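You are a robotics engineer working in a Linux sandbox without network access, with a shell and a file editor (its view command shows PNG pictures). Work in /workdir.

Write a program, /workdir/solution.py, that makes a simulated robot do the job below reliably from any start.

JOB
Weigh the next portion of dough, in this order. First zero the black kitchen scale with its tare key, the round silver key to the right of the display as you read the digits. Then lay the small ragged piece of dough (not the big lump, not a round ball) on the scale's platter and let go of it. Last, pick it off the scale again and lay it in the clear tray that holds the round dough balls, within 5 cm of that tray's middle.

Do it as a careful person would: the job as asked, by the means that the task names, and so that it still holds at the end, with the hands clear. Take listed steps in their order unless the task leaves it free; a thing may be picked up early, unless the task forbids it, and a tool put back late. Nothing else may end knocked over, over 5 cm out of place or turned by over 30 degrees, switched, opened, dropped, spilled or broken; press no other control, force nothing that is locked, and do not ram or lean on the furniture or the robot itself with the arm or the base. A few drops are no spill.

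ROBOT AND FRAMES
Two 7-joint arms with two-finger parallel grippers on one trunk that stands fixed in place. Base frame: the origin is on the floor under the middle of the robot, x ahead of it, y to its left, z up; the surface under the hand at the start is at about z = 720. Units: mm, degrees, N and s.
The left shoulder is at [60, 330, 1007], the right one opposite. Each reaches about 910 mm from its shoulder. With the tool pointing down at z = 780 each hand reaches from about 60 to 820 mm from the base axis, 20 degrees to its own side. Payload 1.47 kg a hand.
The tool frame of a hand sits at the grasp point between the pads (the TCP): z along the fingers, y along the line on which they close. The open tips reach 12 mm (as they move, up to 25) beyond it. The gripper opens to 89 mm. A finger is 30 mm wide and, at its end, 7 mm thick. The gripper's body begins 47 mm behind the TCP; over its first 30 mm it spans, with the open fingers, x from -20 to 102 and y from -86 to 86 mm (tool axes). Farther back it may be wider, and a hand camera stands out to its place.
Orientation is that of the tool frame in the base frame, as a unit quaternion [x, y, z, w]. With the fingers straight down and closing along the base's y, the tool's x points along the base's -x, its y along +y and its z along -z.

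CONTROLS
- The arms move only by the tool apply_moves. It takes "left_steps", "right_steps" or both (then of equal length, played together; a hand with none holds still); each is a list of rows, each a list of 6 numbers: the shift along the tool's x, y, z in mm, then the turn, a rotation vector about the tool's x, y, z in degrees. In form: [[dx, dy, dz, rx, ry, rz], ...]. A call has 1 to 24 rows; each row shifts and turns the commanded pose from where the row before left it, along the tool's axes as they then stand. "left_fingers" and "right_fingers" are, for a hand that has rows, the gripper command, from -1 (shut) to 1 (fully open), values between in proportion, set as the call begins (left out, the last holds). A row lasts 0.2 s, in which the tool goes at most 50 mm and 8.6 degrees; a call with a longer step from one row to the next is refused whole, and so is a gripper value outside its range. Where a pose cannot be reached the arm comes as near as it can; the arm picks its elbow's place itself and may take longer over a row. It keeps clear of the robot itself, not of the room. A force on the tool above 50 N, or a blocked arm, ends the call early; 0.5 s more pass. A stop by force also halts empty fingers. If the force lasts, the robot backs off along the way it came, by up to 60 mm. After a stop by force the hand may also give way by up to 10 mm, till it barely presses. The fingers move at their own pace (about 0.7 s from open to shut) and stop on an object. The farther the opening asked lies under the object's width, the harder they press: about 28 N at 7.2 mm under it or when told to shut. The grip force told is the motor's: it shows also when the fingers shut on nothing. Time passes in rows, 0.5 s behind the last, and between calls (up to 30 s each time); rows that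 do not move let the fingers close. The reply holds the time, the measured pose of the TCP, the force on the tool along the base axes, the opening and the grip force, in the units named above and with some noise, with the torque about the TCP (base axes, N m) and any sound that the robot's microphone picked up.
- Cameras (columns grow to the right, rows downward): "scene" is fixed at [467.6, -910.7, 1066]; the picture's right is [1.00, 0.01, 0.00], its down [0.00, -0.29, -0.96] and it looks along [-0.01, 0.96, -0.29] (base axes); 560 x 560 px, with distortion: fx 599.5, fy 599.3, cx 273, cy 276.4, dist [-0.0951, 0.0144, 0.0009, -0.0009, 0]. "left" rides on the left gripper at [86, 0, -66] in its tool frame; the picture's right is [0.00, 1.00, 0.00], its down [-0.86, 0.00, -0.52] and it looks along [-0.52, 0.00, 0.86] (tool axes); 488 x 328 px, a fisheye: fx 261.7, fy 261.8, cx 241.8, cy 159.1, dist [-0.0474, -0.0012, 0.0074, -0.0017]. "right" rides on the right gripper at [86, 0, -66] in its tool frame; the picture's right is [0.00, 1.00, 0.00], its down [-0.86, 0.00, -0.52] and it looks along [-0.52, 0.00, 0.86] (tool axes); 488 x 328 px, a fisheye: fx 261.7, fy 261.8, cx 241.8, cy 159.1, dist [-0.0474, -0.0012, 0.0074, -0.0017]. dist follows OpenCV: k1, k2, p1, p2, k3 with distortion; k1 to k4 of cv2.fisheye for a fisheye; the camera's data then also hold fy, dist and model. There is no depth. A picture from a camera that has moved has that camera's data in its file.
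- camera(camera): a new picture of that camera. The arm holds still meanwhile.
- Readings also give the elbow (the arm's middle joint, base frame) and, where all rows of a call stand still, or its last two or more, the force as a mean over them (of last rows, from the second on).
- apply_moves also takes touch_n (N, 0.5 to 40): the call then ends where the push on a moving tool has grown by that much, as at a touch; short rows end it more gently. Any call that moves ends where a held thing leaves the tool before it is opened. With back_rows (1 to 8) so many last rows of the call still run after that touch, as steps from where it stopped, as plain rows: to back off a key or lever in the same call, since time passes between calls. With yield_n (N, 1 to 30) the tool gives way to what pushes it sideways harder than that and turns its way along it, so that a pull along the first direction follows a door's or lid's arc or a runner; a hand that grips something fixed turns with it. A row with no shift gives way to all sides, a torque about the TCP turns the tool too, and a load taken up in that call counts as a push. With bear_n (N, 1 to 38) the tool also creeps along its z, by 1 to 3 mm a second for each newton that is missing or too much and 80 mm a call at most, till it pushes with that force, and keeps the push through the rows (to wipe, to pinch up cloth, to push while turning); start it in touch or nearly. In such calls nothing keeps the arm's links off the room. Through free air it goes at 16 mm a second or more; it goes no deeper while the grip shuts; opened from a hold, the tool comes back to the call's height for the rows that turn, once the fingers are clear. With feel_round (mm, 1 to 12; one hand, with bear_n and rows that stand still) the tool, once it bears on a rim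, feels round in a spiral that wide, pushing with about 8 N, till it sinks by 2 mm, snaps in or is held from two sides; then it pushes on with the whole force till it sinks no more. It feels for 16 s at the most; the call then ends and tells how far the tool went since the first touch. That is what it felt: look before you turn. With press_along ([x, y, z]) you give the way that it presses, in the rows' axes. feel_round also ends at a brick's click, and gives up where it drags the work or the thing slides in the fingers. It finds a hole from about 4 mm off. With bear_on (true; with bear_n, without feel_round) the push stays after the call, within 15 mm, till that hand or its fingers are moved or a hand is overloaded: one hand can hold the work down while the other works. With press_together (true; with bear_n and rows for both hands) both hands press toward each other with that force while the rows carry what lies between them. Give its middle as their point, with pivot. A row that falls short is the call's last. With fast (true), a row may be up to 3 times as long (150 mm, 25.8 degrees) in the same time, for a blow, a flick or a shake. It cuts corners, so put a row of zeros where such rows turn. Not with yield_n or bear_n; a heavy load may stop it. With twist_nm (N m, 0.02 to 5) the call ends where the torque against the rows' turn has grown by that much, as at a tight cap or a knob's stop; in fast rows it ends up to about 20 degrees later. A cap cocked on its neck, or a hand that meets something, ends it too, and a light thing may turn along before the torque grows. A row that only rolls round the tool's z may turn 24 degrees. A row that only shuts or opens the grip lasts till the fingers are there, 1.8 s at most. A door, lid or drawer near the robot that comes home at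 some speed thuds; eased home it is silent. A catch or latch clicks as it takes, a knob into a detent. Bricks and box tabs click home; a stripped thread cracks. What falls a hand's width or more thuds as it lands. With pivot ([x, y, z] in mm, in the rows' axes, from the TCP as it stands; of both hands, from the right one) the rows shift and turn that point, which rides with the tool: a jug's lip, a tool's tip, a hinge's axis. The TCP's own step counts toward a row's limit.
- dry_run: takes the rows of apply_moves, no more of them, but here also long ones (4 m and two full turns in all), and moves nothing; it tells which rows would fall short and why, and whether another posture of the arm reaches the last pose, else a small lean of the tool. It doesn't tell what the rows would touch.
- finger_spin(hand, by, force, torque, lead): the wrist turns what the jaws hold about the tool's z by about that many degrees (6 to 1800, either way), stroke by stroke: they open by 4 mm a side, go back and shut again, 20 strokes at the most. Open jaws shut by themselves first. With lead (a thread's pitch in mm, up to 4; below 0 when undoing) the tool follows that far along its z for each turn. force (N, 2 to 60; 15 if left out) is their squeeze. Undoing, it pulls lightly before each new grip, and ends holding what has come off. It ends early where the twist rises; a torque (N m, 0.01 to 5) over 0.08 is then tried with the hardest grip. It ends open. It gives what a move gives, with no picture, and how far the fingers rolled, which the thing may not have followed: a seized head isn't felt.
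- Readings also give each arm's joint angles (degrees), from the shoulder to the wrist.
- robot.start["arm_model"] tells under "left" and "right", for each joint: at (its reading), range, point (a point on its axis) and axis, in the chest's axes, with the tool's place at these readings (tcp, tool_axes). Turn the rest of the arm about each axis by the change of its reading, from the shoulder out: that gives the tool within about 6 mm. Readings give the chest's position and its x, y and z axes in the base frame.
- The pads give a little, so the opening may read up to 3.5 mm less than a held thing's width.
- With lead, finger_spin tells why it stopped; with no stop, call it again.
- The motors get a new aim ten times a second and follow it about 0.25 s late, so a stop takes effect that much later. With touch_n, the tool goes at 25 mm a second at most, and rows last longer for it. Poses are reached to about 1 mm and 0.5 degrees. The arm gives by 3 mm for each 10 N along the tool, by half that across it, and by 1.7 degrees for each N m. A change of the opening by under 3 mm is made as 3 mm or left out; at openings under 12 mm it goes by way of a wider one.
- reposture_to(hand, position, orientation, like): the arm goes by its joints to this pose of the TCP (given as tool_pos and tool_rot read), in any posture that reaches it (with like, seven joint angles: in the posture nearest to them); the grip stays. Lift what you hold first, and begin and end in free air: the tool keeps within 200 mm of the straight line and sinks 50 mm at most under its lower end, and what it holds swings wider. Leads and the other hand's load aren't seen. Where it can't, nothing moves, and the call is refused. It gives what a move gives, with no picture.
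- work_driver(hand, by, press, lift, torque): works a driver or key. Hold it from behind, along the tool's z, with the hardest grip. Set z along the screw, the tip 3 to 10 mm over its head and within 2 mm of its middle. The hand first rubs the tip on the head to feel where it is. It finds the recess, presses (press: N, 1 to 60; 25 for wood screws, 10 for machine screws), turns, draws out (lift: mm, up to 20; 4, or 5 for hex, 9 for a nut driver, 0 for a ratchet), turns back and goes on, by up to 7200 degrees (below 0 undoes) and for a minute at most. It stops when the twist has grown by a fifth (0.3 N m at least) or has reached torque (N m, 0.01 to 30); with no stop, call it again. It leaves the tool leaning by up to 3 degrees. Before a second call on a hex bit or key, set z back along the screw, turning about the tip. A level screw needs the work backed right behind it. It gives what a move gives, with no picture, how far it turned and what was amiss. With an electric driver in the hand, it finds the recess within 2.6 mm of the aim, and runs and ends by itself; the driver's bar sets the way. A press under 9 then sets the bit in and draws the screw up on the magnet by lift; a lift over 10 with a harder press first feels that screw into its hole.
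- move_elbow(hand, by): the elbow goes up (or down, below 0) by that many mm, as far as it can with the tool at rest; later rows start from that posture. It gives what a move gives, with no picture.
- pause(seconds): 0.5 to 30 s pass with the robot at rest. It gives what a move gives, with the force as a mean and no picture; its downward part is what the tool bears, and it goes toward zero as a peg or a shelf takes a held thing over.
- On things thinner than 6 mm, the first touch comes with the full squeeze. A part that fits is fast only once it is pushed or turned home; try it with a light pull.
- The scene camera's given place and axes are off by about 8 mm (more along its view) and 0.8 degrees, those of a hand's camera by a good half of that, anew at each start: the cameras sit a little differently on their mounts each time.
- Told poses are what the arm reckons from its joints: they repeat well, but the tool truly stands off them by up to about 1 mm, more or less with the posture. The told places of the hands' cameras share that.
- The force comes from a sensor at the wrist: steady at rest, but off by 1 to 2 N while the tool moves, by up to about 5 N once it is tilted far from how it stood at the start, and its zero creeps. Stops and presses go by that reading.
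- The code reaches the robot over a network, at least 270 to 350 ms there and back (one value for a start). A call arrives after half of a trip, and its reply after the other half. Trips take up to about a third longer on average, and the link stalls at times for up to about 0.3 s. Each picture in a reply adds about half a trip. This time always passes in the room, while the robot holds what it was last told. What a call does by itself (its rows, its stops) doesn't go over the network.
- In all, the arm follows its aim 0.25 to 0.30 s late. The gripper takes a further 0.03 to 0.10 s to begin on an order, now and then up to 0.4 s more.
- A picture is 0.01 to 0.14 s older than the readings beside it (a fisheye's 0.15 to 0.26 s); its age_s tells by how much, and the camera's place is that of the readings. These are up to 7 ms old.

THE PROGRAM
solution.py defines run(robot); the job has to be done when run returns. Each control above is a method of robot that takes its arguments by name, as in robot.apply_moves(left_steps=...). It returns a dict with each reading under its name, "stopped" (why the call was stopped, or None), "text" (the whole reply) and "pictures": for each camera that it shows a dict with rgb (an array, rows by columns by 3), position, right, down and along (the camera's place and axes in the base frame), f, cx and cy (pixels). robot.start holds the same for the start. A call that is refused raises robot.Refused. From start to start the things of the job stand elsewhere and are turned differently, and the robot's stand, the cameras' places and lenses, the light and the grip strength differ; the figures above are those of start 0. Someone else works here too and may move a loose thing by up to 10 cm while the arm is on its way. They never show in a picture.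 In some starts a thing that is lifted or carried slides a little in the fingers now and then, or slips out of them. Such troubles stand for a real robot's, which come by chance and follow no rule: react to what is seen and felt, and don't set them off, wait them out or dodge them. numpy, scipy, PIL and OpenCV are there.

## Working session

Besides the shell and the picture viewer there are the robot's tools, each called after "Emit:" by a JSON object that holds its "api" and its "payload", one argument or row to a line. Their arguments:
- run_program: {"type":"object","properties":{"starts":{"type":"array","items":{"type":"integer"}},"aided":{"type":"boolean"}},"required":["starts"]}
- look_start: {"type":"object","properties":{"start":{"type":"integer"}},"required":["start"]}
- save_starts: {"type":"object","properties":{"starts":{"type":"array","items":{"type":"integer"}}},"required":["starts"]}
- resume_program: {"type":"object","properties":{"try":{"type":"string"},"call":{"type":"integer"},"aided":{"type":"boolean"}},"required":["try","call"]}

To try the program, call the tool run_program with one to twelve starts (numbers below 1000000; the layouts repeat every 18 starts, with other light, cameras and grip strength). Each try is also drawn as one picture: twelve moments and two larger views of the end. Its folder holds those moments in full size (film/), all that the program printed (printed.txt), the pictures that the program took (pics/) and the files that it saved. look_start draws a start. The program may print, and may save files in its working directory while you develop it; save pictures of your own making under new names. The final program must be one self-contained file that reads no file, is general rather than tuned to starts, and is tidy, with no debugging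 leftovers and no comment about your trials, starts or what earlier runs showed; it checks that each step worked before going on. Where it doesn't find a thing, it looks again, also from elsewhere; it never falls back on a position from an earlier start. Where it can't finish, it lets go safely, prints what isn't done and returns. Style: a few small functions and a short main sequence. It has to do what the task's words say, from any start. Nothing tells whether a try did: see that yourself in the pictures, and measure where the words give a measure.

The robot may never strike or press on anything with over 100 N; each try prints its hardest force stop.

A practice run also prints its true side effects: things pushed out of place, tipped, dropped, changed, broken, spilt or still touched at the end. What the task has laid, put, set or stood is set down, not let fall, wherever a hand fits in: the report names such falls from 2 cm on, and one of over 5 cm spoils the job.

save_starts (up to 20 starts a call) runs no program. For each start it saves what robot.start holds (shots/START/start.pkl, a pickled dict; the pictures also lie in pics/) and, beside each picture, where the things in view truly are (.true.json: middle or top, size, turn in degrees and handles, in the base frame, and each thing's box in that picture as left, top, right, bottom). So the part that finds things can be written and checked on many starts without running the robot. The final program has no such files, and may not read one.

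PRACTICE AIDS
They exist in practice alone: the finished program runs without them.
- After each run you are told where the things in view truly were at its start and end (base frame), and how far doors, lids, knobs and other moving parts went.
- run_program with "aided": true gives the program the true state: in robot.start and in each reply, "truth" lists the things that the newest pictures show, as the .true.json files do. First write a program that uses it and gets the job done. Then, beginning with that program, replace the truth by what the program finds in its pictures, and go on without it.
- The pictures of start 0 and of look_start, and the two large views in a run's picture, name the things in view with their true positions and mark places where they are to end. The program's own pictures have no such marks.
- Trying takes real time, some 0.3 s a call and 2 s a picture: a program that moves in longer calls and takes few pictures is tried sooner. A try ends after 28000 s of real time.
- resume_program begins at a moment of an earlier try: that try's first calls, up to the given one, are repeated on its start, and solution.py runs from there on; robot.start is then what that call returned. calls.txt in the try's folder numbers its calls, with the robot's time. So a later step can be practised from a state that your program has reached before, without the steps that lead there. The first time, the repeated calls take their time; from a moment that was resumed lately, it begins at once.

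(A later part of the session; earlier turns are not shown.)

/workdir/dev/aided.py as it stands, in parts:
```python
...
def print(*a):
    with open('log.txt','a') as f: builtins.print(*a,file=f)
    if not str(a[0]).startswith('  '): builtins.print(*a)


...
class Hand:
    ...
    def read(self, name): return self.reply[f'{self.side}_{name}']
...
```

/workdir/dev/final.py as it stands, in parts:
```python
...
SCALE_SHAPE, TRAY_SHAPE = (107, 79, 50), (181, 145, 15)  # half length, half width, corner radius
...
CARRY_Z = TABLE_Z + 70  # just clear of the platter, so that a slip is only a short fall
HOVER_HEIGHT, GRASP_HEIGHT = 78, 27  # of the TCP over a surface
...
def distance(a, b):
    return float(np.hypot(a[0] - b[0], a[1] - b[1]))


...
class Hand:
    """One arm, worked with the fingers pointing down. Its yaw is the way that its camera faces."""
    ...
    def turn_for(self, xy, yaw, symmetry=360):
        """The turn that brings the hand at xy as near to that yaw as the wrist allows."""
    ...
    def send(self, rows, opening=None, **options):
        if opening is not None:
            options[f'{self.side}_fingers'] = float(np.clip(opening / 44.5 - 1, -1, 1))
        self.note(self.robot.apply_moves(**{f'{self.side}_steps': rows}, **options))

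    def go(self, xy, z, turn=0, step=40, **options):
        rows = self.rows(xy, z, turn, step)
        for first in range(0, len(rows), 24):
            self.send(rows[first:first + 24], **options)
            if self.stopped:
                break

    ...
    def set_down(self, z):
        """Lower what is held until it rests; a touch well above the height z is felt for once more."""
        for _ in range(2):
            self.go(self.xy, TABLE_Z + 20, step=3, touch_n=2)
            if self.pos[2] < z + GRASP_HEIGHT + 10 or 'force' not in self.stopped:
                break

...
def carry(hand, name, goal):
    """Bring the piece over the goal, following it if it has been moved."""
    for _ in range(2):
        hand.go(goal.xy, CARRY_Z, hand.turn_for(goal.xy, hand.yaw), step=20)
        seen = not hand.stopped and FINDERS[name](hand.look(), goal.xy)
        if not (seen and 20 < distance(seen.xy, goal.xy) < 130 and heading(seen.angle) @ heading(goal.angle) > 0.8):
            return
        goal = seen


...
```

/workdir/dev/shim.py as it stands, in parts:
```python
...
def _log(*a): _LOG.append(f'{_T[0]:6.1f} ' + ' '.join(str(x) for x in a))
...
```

```bash
cd /workdir && for r in 033_start527543 033_start330111 032_start206716; do echo $r; cat runs/$r/calls.txt | tr '\n' ';' | sed 's/apply_moves/mv/g;s/camera/C/g;s/ s / /g'; echo; ls runs/$r/pics | grep png | tr '\n' ' '; echo; done; cat dev/mont.py | head -20
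```

```text
033_start527543
1 1.7 mv;2 3.4 reposture_to;3 4.8 mv;4 7.3 reposture_to;5 9.7 mv;6 10.0 C;7 12.5 mv;8 12.8 C;9 15.8 mv;10 16.1 C;11 18.1 mv;12 20.4 mv;13 21.6 mv;14 23.6 mv;15 23.9 C;16 25.9 mv;17 26.2 C;18 28.4 mv;19 28.7 C;20 33.1 mv;21 33.4 C;22 35.4 mv;23 38.2 mv;24 38.5 C;25 40.1 mv;26 41.3 mv;27 42.6 mv;28 44.4 mv;29 44.7 C;30 47.5 mv;31 47.8 C;32 51.0 mv;33 52.4 mv;34 54.1 mv;35 58.1 mv;36 58.4 C;37 60.3 mv;38 60.6 C;39 62.5 mv;40 62.8 C;41 64.2 mv;42 64.5 C;43 67.5 mv;44 69.7 mv;45 70.0 C;46 72.9 mv;47 73.2 C;48 78.0 mv;49 78.3 C;50 81.0 mv;51 83.8 mv;52 84.1 C;53 85.7 mv;54 87.0 mv;55 87.3 C;56 88.8 mv;57 90.6 mv;58 92.0 mv;59 93.5 mv;60 95.1 mv;61 99.1 mv;62 101.9 mv;63 102.2 C;64 105.9 mv;65 108.8 mv;66 109.1 C;67 113.8 mv;68 114.2 C;69 116.9 mv;70 120.4 mv;71 121.4 mv;72 121.7 C;73 123.3 mv;74 124.6 mv;75 124.9 C;76 130.7 mv;77 131.0 C;78 136.0 mv;79 137.4 mv;80 139.5 mv;81 142.5 mv;82 142.8 C;83 145.0 mv;84 145.3 C;
000_left.png 000_right.png 000_scene.png 007_left.png 010_left.png 012_left.png 019_left.png 021_left.png 023_left.png 026_left.png 030_left.png 036_left.png 039_left.png 045_left.png 048_left.png 050_left.png 052_left.png 056_right.png 059_right.png 062_right.png 066_right.png 069_right.png 079_left.png 083_right.png 086_right.png 091_right.png 094_right.png 097_right.png 103_right.png 105_right.png 
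033_start330111
1 1.8 mv;2 4.4 reposture_to;3 5.5 mv;4 8.4 reposture_to;5 11.7 mv;6 12.1 C;7 14.7 mv;8 15.1 C;9 18.3 mv;10 18.7 C;11 20.9 mv;12 23.3 mv;13 25.4 mv;14 27.9 mv;15 28.3 C;16 30.4 mv;17 30.7 C;18 32.5 mv;19 32.9 C;20 35.3 mv;21 35.6 C;22 40.4 mv;23 40.8 C;24 42.4 mv;25 45.4 mv;26 45.7 C;27 47.6 mv;28 49.6 mv;29 50.0 C;30 52.9 mv;31 53.3 C;32 56.6 mv;33 58.1 mv;34 59.9 mv;35 64.2 mv;36 64.5 C;37 66.3 mv;38 66.8 C;39 68.8 mv;40 69.3 C;41 71.0 mv;42 71.4 C;43 74.3 mv;44 77.4 mv;45 77.8 C;46 81.3 mv;47 81.7 C;48 84.9 mv;49 86.8 mv;50 87.2 C;51 90.2 mv;52 93.7 mv;53 94.2 C;54 98.0 mv;55 98.3 C;56 102.4 mv;57 102.8 C;58 105.1 mv;59 108.8 mv;60 109.2 C;61 111.2 mv;62 112.5 mv;63 112.9 C;64 118.7 mv;65 119.1 C;66 124.2 mv;67 125.8 mv;68 127.9 mv;69 130.2 mv;70 130.7 C;71 132.2 mv;72 132.6 C;
000_left.png 000_right.png 000_scene.png 008_left.png 010_left.png 013_left.png 019_left.png 021_left.png 024_left.png 026_left.png 029_left.png 032_left.png 036_left.png 039_left.png 046_left.png 048_left.png 050_left.png 053_left.png 057_right.png 060_right.png 064_left.png 068_right.png 070_right.png 073_right.png 077_right.png 080_right.png 083_right.png 089_right.png 091_right.png 
032_start206716
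1 1.7 mv;2 4.5 reposture_to;3 5.6 mv;4 7.9 reposture_to;5 10.5 mv;6 10.8 C;7 13.3 mv;8 13.6 C;9 16.7 mv;10 17.0 C;11 19.1 mv;12 21.6 mv;13 22.9 mv;14 24.9 mv;15 25.2 C;16 27.3 mv;17 27.6 C;18 30.2 mv;19 30.5 C;20 32.6 mv;21 33.0 C;22 38.5 mv;23 38.8 C;24 40.4 mv;25 43.3 mv;26 43.6 C;27 45.2 mv;28 46.5 mv;29 47.8 mv;30 49.6 mv;31 49.9 C;32 52.8 mv;33 53.1 C;34 56.3 mv;35 57.7 mv;36 59.4 mv;37 63.4 mv;38 63.8 C;39 65.7 mv;40 66.1 C;41 68.0 mv;42 68.3 C;43 69.8 mv;44 70.1 C;45 74.5 mv;46 77.7 mv;47 78.1 C;48 81.3 mv;49 81.6 C;50 86.4 mv;51 86.8 C;52 90.4 mv;53 94.1 mv;54 94.4 C;55 100.5 mv;56 101.7 mv;57 103.0 mv;58 104.0 mv;59 105.3 mv;60 105.6 C;61 111.4 mv;62 111.8 C;63 116.3 mv;64 117.8 mv;65 119.8 mv;66 123.9 mv;67 124.2 C;68 125.8 mv;69 126.2 C;
000_left.png 000_right.png 000_scene.png 007_left.png 010_left.png 013_left.png 019_left.png 021_left.png 024_left.png 026_left.png 029_left.png 032_left.png 039_left.png 041_left.png 048_left.png 050_left.png 052_left.png 055_left.png 059_right.png 061_right.png 064_right.png 068_right.png 075_right.png 078_right.png 084_right.png 087_right.png 
import sys,cv2,numpy as np
out=sys.argv[1]; cols=int(sys.argv[2]); fs=sys.argv[3:]
ims=[cv2.imread(f) for f in fs]
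H=max(i.shape[0] for i in ims); W=max(i.shape[1] for i in ims)
ims=[cv2.copyMakeBorder(i,0,H-i.shape[0],0,W-i.shape[1],0) for i in ims]
for i,f in zip(ims,fs): cv2.putText(i,'/'.join(f.split('/')[-3:]),(60,14),0,.45,(0,255,255),1)
while len(ims)%cols: ims.append(ims[0]*0)
cv2.imwrite(out,np.vstack([np.hstack(ims[k:k+cols]) for k in range(0,len(ims),cols)]))
```

View /workdir/runs/033_start527543/film.png

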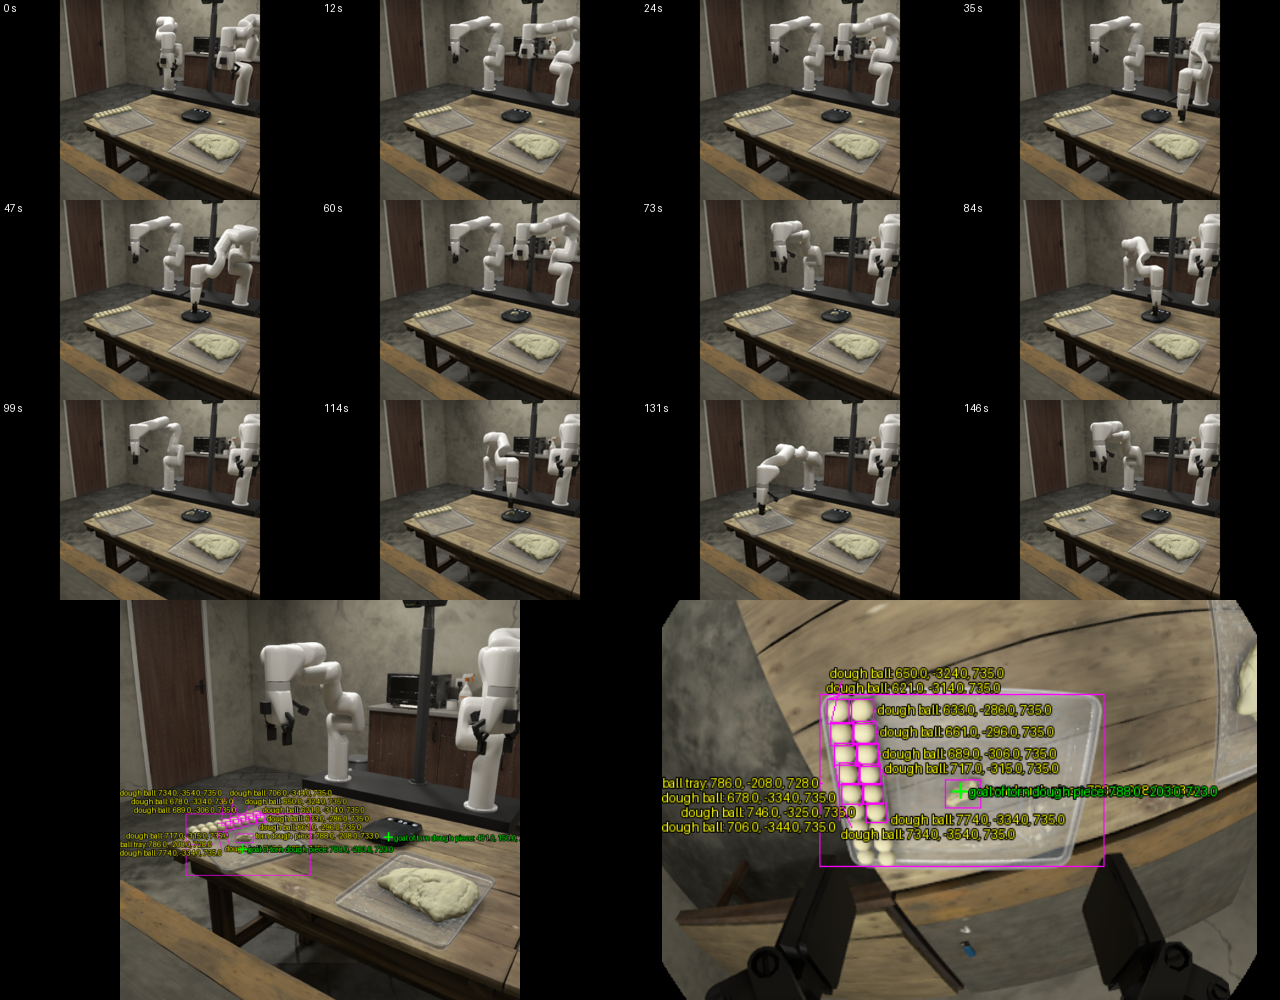

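```bash
cd /workdir && a=runs/033_start527543/pics; b=runs/032_start182037/pics; c=runs/032_start206716/pics; python3 dev/mont.py /tmp/m.png 4 $a/062_right.png $a/066_right.png $a/069_right.png $a/086_right.png $a/091_right.png $a/094_right.png $b/059_right.png $b/064_right.png $b/081_right.png $b/089_right.png $c/064_right.png $c/075_right.png
```

```text
(no output)
```

View /tmp/m.png

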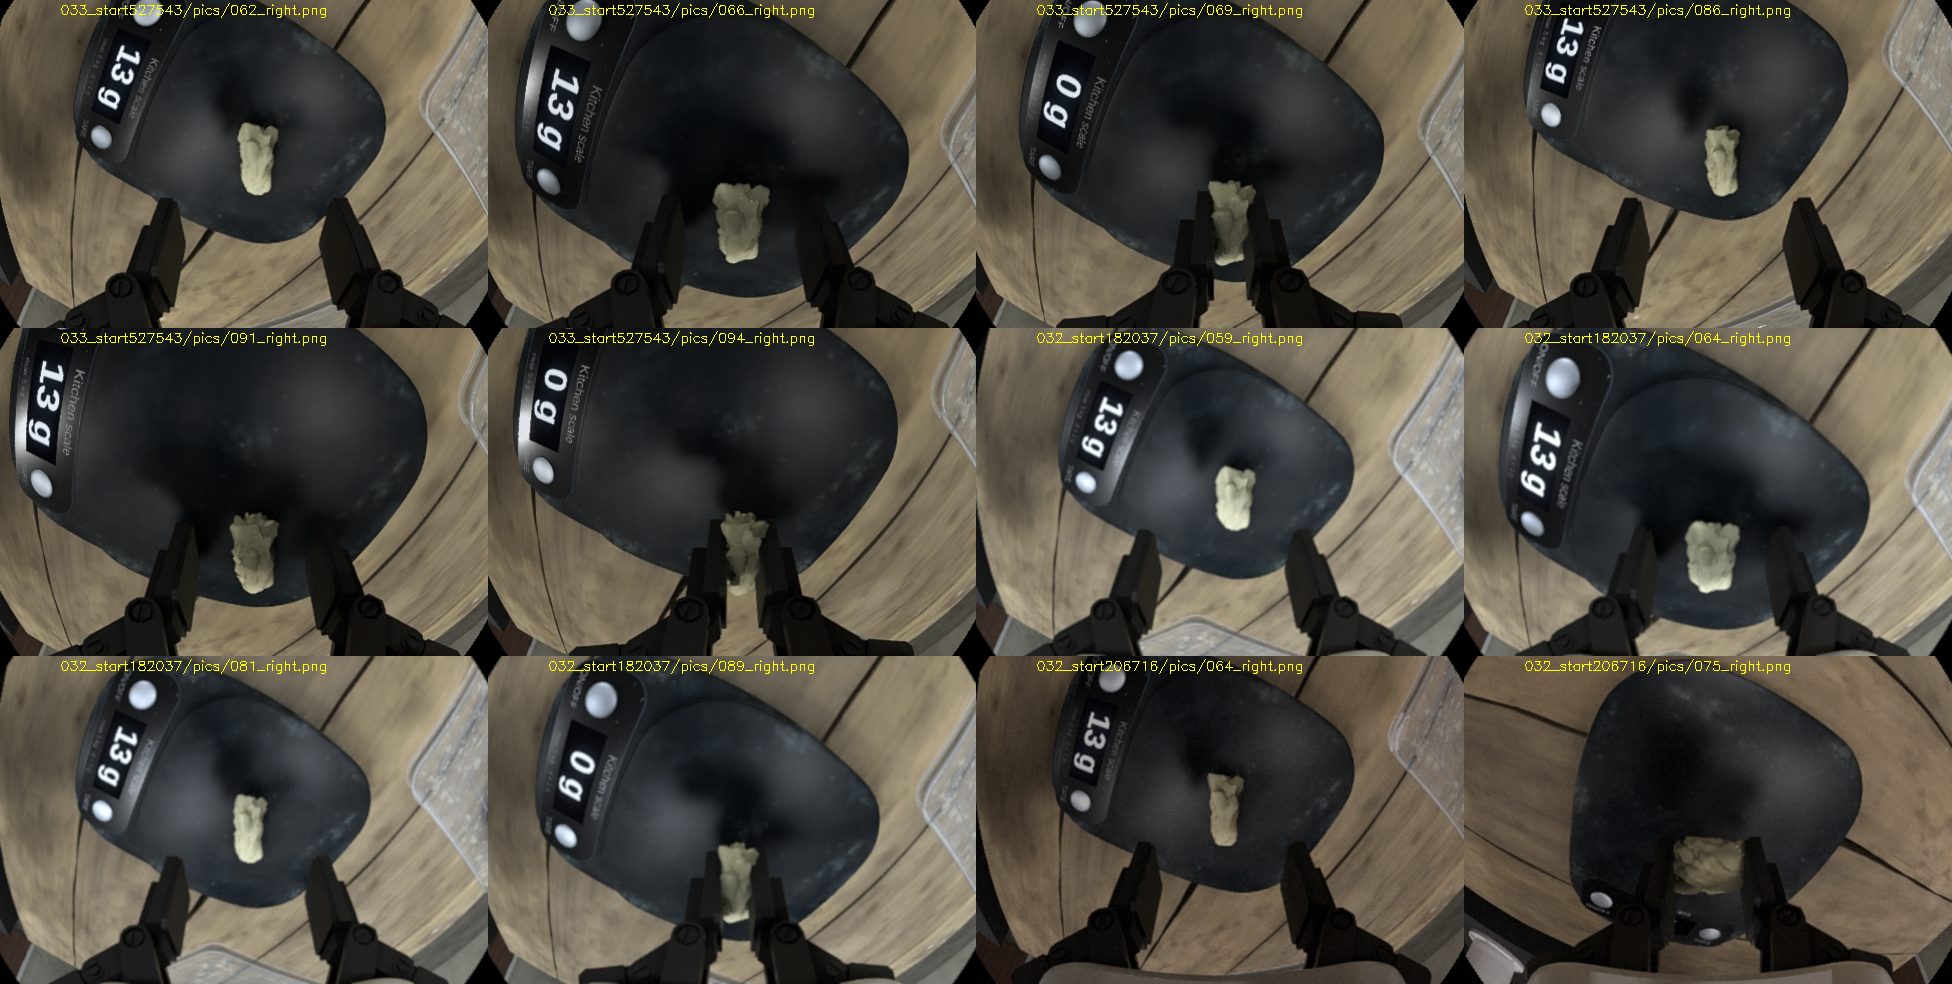

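```bash
cd /workdir && cat > solution.py <<'E'
def run(robot):
    s = robot.start
    print('stopped:', s.get('stopped'))
    for k in ('time_s', 'right_tool_pos', 'right_opening', 'right_grasp_force', 'right_contact_force', 'heard'):
        print(k, s.get(k))
    robot.camera(camera='right')
E
```

```text
(no output)
```

Emit:
{"api": "resume_program", "payload": {
  "try": "033_start527543",
  "call": 56
}}

```text
start 527543: the program ran to its end; ended at 89 s after 1 calls; force stops 0; side effects: dough piece is still touched; picture: runs/034_start527543/film.png
truly, at the start (base frame, mm): tare key middle [377.0, 103.0, 741.0], slid to -0.0 (shut 0.0, open 2.0); torn dough piece middle [449.0, 322.0, 727.0]; scale platter top [481.0, 150.0, 748.0], turned -90.0 degrees; free part of the ball tray top [798.0, -175.0, 723.0], turned -19.0 degrees; power key middle [377.0, 197.0, 741.0], slid to -0.0 (shut 0.0, open 2.0); kitchen scale middle [451.0, 150.0, 734.0], turned -90.0 degrees; dough ball middle [633.0, -286.0, 735.0]; dough ball middle [622.0, -314.0, 735.0]; dough ball middle [661.0, -296.0, 735.0]; dough ball middle [650.0, -324.0, 735.0]; dough ball middle [689.0, -306.0, 735.0]; dough ball middle [678.0, -334.0, 735.0]; dough lump middle [746.0, 405.0, 746.0]; dough ball middle [717.0, -315.0, 735.0]; dough tray middle [753.0, 374.0, 728.0], turned 88.0 degrees; dough ball middle [706.0, -344.0, 735.0]
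truly, at the end (base frame, mm): tare key middle [377.0, 103.0, 741.0], slid to -0.0 (shut 0.0, open 2.0); torn dough piece middle [498.0, 126.0, 763.0]; scale platter top [481.0, 150.0, 748.0], turned -90.0 degrees; free part of the ball tray top [798.0, -175.0, 723.0], turned -19.0 degrees; kitchen scale middle [451.0, 150.0, 734.0], turned -90.0 degrees; power key middle [377.0, 197.0, 741.0], slid to -0.0 (shut 0.0, open 2.0); dough tray middle [753.0, 374.0, 728.0], turned 88.0 degrees; dough lump middle [746.0, 405.0, 746.0]; dough ball middle [633.0, -286.0, 735.0]; ball tray middle [786.0, -208.0, 728.0], turned -19.0 degrees
truly, parts that move: tare key slides from 0 (shut) to 2 (open) mm: -0 at the start, -0 to 1.5 on the way, -0 at the end; power key slides from 0 (shut) to 2 (open) mm: -0 at the start, -0 to -0 on the way, -0 at the end
stopped: stopped in row 2 (right hand): the held thing left the tool; the commanded pose is now the measured one
time_s 88.8
right_tool_pos [498.3, 126.7, 790.3]
right_opening 12.5
right_grasp_force 0.7
right_contact_force [-0.1, 0.0, -0.1]
heard None
```

Emit:
{"api": "resume_program", "payload": {
  "try": "032_start182037",
  "call": 52
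}}

```text
start 182037: the program ran to its end; ended at 91 s after 1 calls; force stops 0; side effects: dough piece is still touched; picture: runs/035_start182037/film.png
truly, at the start (base frame, mm): tare key middle [377.0, 53.0, 741.0], slid to -0.0 (shut 0.0, open 2.0); torn dough piece middle [449.0, 272.0, 727.0]; scale platter top [481.0, 100.0, 748.0], turned -90.0 degrees; free part of the ball tray top [641.0, -256.0, 723.0], turned 75.0 degrees; power key middle [377.0, 147.0, 741.0], slid to -0.0 (shut 0.0, open 2.0); kitchen scale middle [451.0, 100.0, 734.0], turned -90.0 degrees; dough lump middle [746.0, 355.0, 746.0]; dough tray middle [753.0, 324.0, 728.0], turned 88.0 degrees; ball tray middle [675.0, -265.0, 728.0], turned 75.0 degrees
truly, at the end (base frame, mm): tare key middle [377.0, 53.0, 741.0], slid to -0.0 (shut 0.0, open 2.0); torn dough piece middle [477.0, 104.0, 757.0]; scale platter top [481.0, 100.0, 748.0], turned -90.0 degrees; free part of the ball tray top [641.0, -256.0, 723.0], turned 75.0 degrees; kitchen scale middle [451.0, 100.0, 734.0], turned -90.0 degrees; power key middle [377.0, 147.0, 741.0], slid to -0.0 (shut 0.0, open 2.0); dough tray middle [753.0, 324.0, 728.0], turned 88.0 degrees; dough lump middle [746.0, 355.0, 746.0]; ball tray middle [675.0, -265.0, 728.0], turned 75.0 degrees; dough ball middle [820.0, -179.0, 735.0]
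truly, parts that move: tare key slides from 0 (shut) to 2 (open) mm: -0 at the start, -0 to 1.5 on the way, -0 at the end; power key slides from 0 (shut) to 2 (open) mm: -0 at the start, -0 to -0 on the way, -0 at the end
stopped: stopped in row 1 (right hand): the held thing left the tool; the commanded pose is now the measured one
time_s 90.3
right_tool_pos [475.4, 106.7, 775.1]
right_opening 15.1
right_grasp_force 0.3
right_contact_force [-0.8, 0.0, -0.1]
heard None
```

```bash
cd /workdir && cp dev/final.py solution.py && cmp solution.py runs/033_start527543/solution.py && echo "restored, same as the tried version"; ls runs/034_start527543/pics runs/035_start182037/pics | tail -20; python3 dev/mont.py /tmp/m.png 2 runs/033_start527543/pics/069_right.png $(ls runs/034_start527543/pics/*right.png | tail -1) runs/032_start182037/pics/064_right.png $(ls runs/035_start182037/pics/*right.png | tail -1)
```

```text
restored, same as the tried version
runs/034_start527543/pics:
072_right.json
072_right.png

runs/035_start182037/pics:
068_right.json
068_right.png
```

View /tmp/m.png

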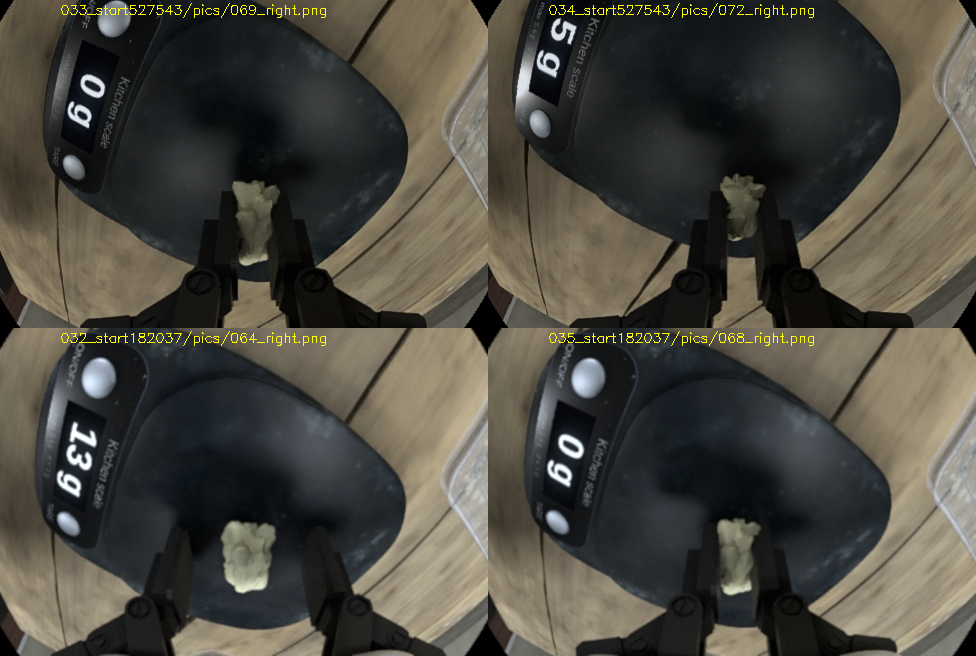

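```bash
cd /workdir && cp dev/final.py dev/v7.py && python3 - <<'E'
p='dev/final.py'; s=open(p).read()
def rep(a,b):
    global s
    assert s.count(a)==1,a
    s=s.replace(a,b)
rep('''until it rests; a touch well above the height z is felt for once more."""''','''until it rests; after a stop well above the height z, feel for the ground once more."""''')
rep("""            if self.pos[2] < z + GRASP_HEIGHT + 10 or 'force' not in self.stopped:
""","""            if self.pos[2] < z + GRASP_HEIGHT + 10:
""")
rep('''    """Bring the piece over the goal, following it if it has been moved."""
    for _ in range(2):
        hand.go(goal.xy, CARRY_Z, hand.turn_for(goal.xy, hand.yaw), step=20)
''','''    """Bring the piece over the goal, following it if it has been moved; stop short where the piece slips."""
    for _ in range(2):
        hand.go(goal.xy, CARRY_Z, hand.turn_for(goal.xy, hand.yaw), step=20)
        over_tray = name == 'tray' and distance(hand.xy, goal.xy) < np.hypot(*TRAY_SHAPE[:2])
        if over_tray and 'left the tool' in hand.stopped:
            continue  # it may still hang in the fingers, and must not be set down on the rim or the balls
''')
open(p,'w').write(s)
E
diff dev/v7.py dev/final.py; awk 'length>120' dev/final.py | wc -l
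cat dev/final.py dev/shim.py > solution.py && cat >> solution.py <<'E'

_go = Hand.go; _F = {'carry': True, 'lower': 2}
def _go2(self, xy, z, turn=0, step=40, **o):
    if step == 20 and distance(xy, self.xy) > 260 and _F['carry']:
        _F['carry'] = False
        _go(self, xy + 140 * (self.xy - xy) / distance(xy, self.xy), z, 0, step)
        self.stopped = 'stopped in row 5: the held thing left the tool'; _log('TEST STOP in carry'); return
    if o.get('touch_n') == 2 and self.pos[2] > 788 and _F['lower']:
        _F['lower'] -= 1
        _go(self, xy, 787, 0, step)
        self.stopped = 'stopped in row 1: the held thing left the tool'; _log('TEST STOP in lowering'); return
    _go(self, xy, z, turn, step, **o)
Hand.go = _go2
E
python3 -m py_compile solution.py && echo ok
```

```text
383c383
<         """Lower what is held until it rests; a touch well above the height z is felt for once more."""
---
>         """Lower what is held until it rests; after a stop well above the height z, feel for the ground once more."""
386c386
<             if self.pos[2] < z + GRASP_HEIGHT + 10 or 'force' not in self.stopped:
---
>             if self.pos[2] < z + GRASP_HEIGHT + 10:
473c473
<     """Bring the piece over the goal, following it if it has been moved."""
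---
>     """Bring the piece over the goal, following it if it has been moved; stop short where the piece slips."""
475a476,478
>         over_tray = name == 'tray' and distance(hand.xy, goal.xy) < np.hypot(*TRAY_SHAPE[:2])
>         if over_tray and 'left the tool' in hand.stopped:
>             continue  # it may still hang in the fingers, and must not be set down on the rim or the balls
0
ok
```

Emit:
{"api": "run_program", "payload": {
  "starts": [6,12]
}}

```text
start 6: the program ran to its end; ended at 136 s after 67 calls; force stops 0; side effects: none; picture: runs/036_start6/film.png
truly, at the start (base frame, mm): tare key middle [377.0, 103.0, 741.0], slid to -0.0 (shut 0.0, open 2.0); torn dough piece middle [449.0, 322.0, 727.0]; scale platter top [481.0, 150.0, 748.0], turned -90.0 degrees; free part of the ball tray top [602.0, -150.0, 723.0], turned -87.0 degrees; dough ball middle [440.0, -100.0, 735.0]; dough ball middle [438.0, -70.0, 735.0]; dough ball middle [442.0, -130.0, 735.0]; dough ball middle [409.0, -100.0, 735.0]; dough ball middle [408.0, -71.0, 735.0]; dough ball middle [436.0, -40.0, 735.0]; dough ball middle [411.0, -130.0, 735.0]; dough ball middle [444.0, -160.0, 735.0]; dough ball middle [406.0, -41.0, 735.0]; dough ball middle [413.0, -160.0, 735.0]; dough ball middle [446.0, -189.0, 735.0]; dough ball middle [415.0, -190.0, 734.0]
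truly, at the end (base frame, mm): tare key middle [377.0, 103.0, 741.0], slid to -0.0 (shut 0.0, open 2.0); torn dough piece middle [565.0, -156.0, 732.0]; scale platter top [481.0, 150.0, 748.0], turned -90.0 degrees; free part of the ball tray top [602.0, -150.0, 723.0], turned -87.0 degrees; dough ball middle [442.0, -130.0, 735.0]; dough ball middle [411.0, -130.0, 735.0]; dough ball middle [440.0, -100.0, 735.0]; dough ball middle [444.0, -160.0, 735.0]; dough ball middle [409.0, -100.0, 735.0]; dough ball middle [413.0, -160.0, 735.0]; dough ball middle [438.0, -70.0, 735.0]; dough ball middle [408.0, -71.0, 735.0]; dough ball middle [446.0, -189.0, 735.0]; dough ball middle [415.0, -190.0, 734.0]; dough ball middle [436.0, -40.0, 735.0]; dough ball middle [406.0, -41.0, 735.0]
truly, parts that move: tare key slides from 0 (shut) to 2 (open) mm: -0 at the start, -0 to 1.5 on the way, -0 at the end; power key slides from 0 (shut) to 2 (open) mm: -0 at the start, -0 to -0 on the way, -0 at the end
Done: the scale was tared, and the piece was weighed and lies in the tray.

start 12: the program ran to its end; ended at 113 s after 65 calls; force stops 0; side effects: none; picture: runs/036_start12/film.png
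truly, at the start (base frame, mm): tare key middle [377.0, 53.0, 741.0], slid to -0.0 (shut 0.0, open 2.0); torn dough piece middle [449.0, 272.0, 727.0]; scale platter top [481.0, 100.0, 748.0], turned -90.0 degrees; free part of the ball tray top [670.0, -334.0, 723.0], turned 174.0 degrees; power key middle [377.0, 147.0, 741.0], slid to -0.0 (shut 0.0, open 2.0); kitchen scale middle [451.0, 100.0, 734.0], turned -90.0 degrees; dough ball middle [570.0, -135.0, 735.0]; dough ball middle [565.0, -170.0, 735.0]; dough ball middle [600.0, -137.0, 735.0]; dough ball middle [596.0, -171.0, 735.0]; dough ball middle [631.0, -140.0, 734.0]; dough ball middle [626.0, -172.0, 735.0]; dough ball middle [660.0, -143.0, 734.0]; dough ball middle [656.0, -174.0, 735.0]; dough ball middle [690.0, -145.0, 735.0]; dough ball middle [685.0, -176.0, 735.0]
truly, at the end (base frame, mm): tare key middle [377.0, 53.0, 741.0], slid to -0.0 (shut 0.0, open 2.0); torn dough piece middle [671.0, -300.0, 732.0]; scale platter top [481.0, 100.0, 748.0], turned -90.0 degrees; free part of the ball tray top [670.0, -334.0, 723.0], turned 174.0 degrees; dough ball middle [565.0, -170.0, 735.0]; dough ball middle [596.0, -171.0, 735.0]; dough ball middle [626.0, -172.0, 735.0]; dough ball middle [570.0, -135.0, 735.0]; dough ball middle [600.0, -137.0, 735.0]; dough ball middle [656.0, -174.0, 735.0]; dough ball middle [631.0, -140.0, 734.0]; dough ball middle [660.0, -143.0, 734.0]; dough ball middle [685.0, -176.0, 735.0]; ball tray middle [674.0, -299.0, 728.0], turned 174.0 degrees; dough ball middle [690.0, -145.0, 735.0]; dough ball middle [715.0, -178.0, 735.0]
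truly, parts that move: tare key slides from 0 (shut) to 2 (open) mm: -0 at the start, -0 to 1.5 on the way, -0 at the end; power key slides from 0 (shut) to 2 (open) mm: -0 at the start, -0 to -0 on the way, -0 at the end
Done: the scale was tared, and the piece was weighed and lies in the tray.
```

```bash
cd /workdir && cp dev/final.py solution.py; for r in $(ls -d runs/036_*); do echo == $r; grep -B1 -A3 "TEST" $r/log.txt | sed -E 's/ j \[[^]]*\]//' | cut -c1-130; done
```

```text
== runs/036_start12
  54.8 l [478.6  94.8 786.4] yaw 120 o 20.8 Fz -0.4 G 0.4  
  54.8 TEST STOP in lowering
  57.0 l [477.8  94.3 772.8] yaw 120 o 21.2 Fz 0.7 G 0.1  stopped in row 7 (left hand): the force on the tool changed by as much a
  58.2 l [478.5  95.5 773.1] yaw 120 o 51.2 Fz 0.0 G 0.1  
  59.9 l [478.1  95.2 825.3] yaw 120 o 51.2 Fz 0.0 G 0.1  
--
  96.7 r [ 608.3 -170.6  791.6] yaw -60 o 16.0 Fz -0.3 G 0.7  
  96.7 TEST STOP in carry
  99.2 r [ 669.5 -298.9  789.7] yaw -60 o 16.0 Fz -0.3 G 0.6  
  99.2   SEE #19 tray near [ 670. -298.] -> None score None
 100.9 r [ 670.2 -298.1  787.5] yaw -60 o 16.0 Fz -0.2 G 0.1  
 100.9 TEST STOP in lowering
 104.7 r [ 670.6 -298.1  749.6] yaw -60 o 16.5 Fz 0.9 G 1.0  stopped in row 15 (right hand): the force on the tool changed by as m
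 106.0 r [ 670.4 -298.1  749.7] yaw -60 o 46.0 Fz 0.0 G 0.0  
 108.1 r [ 669.5 -297.6  826. ] yaw -60 o 46.5 Fz -0.3 G 0.1  
== runs/036_start6
  58.8 l [479.  147.2 787.5] yaw 120 o 15.6 Fz 0.0 G 0.4  
  58.8 TEST STOP in lowering
  61.1 l [479.  146.8 773.7] yaw 120 o 12.9 Fz 1.5 G 3.0  stopped in row 7 (left hand): the force on the tool changed by as much a
  62.9 l [478.9 146.8 773.5] yaw 120 o 42.6 Fz 0.1 G 0.1  
  64.6 l [478.6 146.5 825.6] yaw 120 o 42.6 Fz -0.1 G 0.0  
--
 116.1 r [525.1 -22.9 789.8] yaw -150 o 36.5 Fz -0.4 G 0.2  
 116.1 TEST STOP in carry
 118.5 r [ 564.9 -157.2  790.6] yaw -150 o 36.5 Fz 0.0 G 0.3  
 118.5   SEE #18 tray near [ 565. -157.] -> None score 0.136
 121.2 r [ 565.  -156.6  787.2] yaw -150 o 36.5 Fz -0.2 G 0.2  
 121.2 TEST STOP in lowering
 125.3 r [ 565.4 -157.   747.4] yaw -150 o 36.9 Fz 0.6 G 0.8  stopped in row 16 (right hand): the force on the tool changed by as 
 126.7 r [ 565.4 -157.   747.4] yaw -150 o 66.5 Fz 0.0 G 0.1  
 129.1 r [ 564.9 -157.3  825.5] yaw -150 o 66.5 Fz -0.1 G 0.2  
```

```bash
cd /workdir && cmp dev/final.py solution.py && grep -nE "open\(|pickle|truth|_log|TEST" solution.py; wc -l solution.py; md5sum solution.py
```

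```text
524 solution.py
c5556563824effb8b371121ea95c1486  solution.py
```

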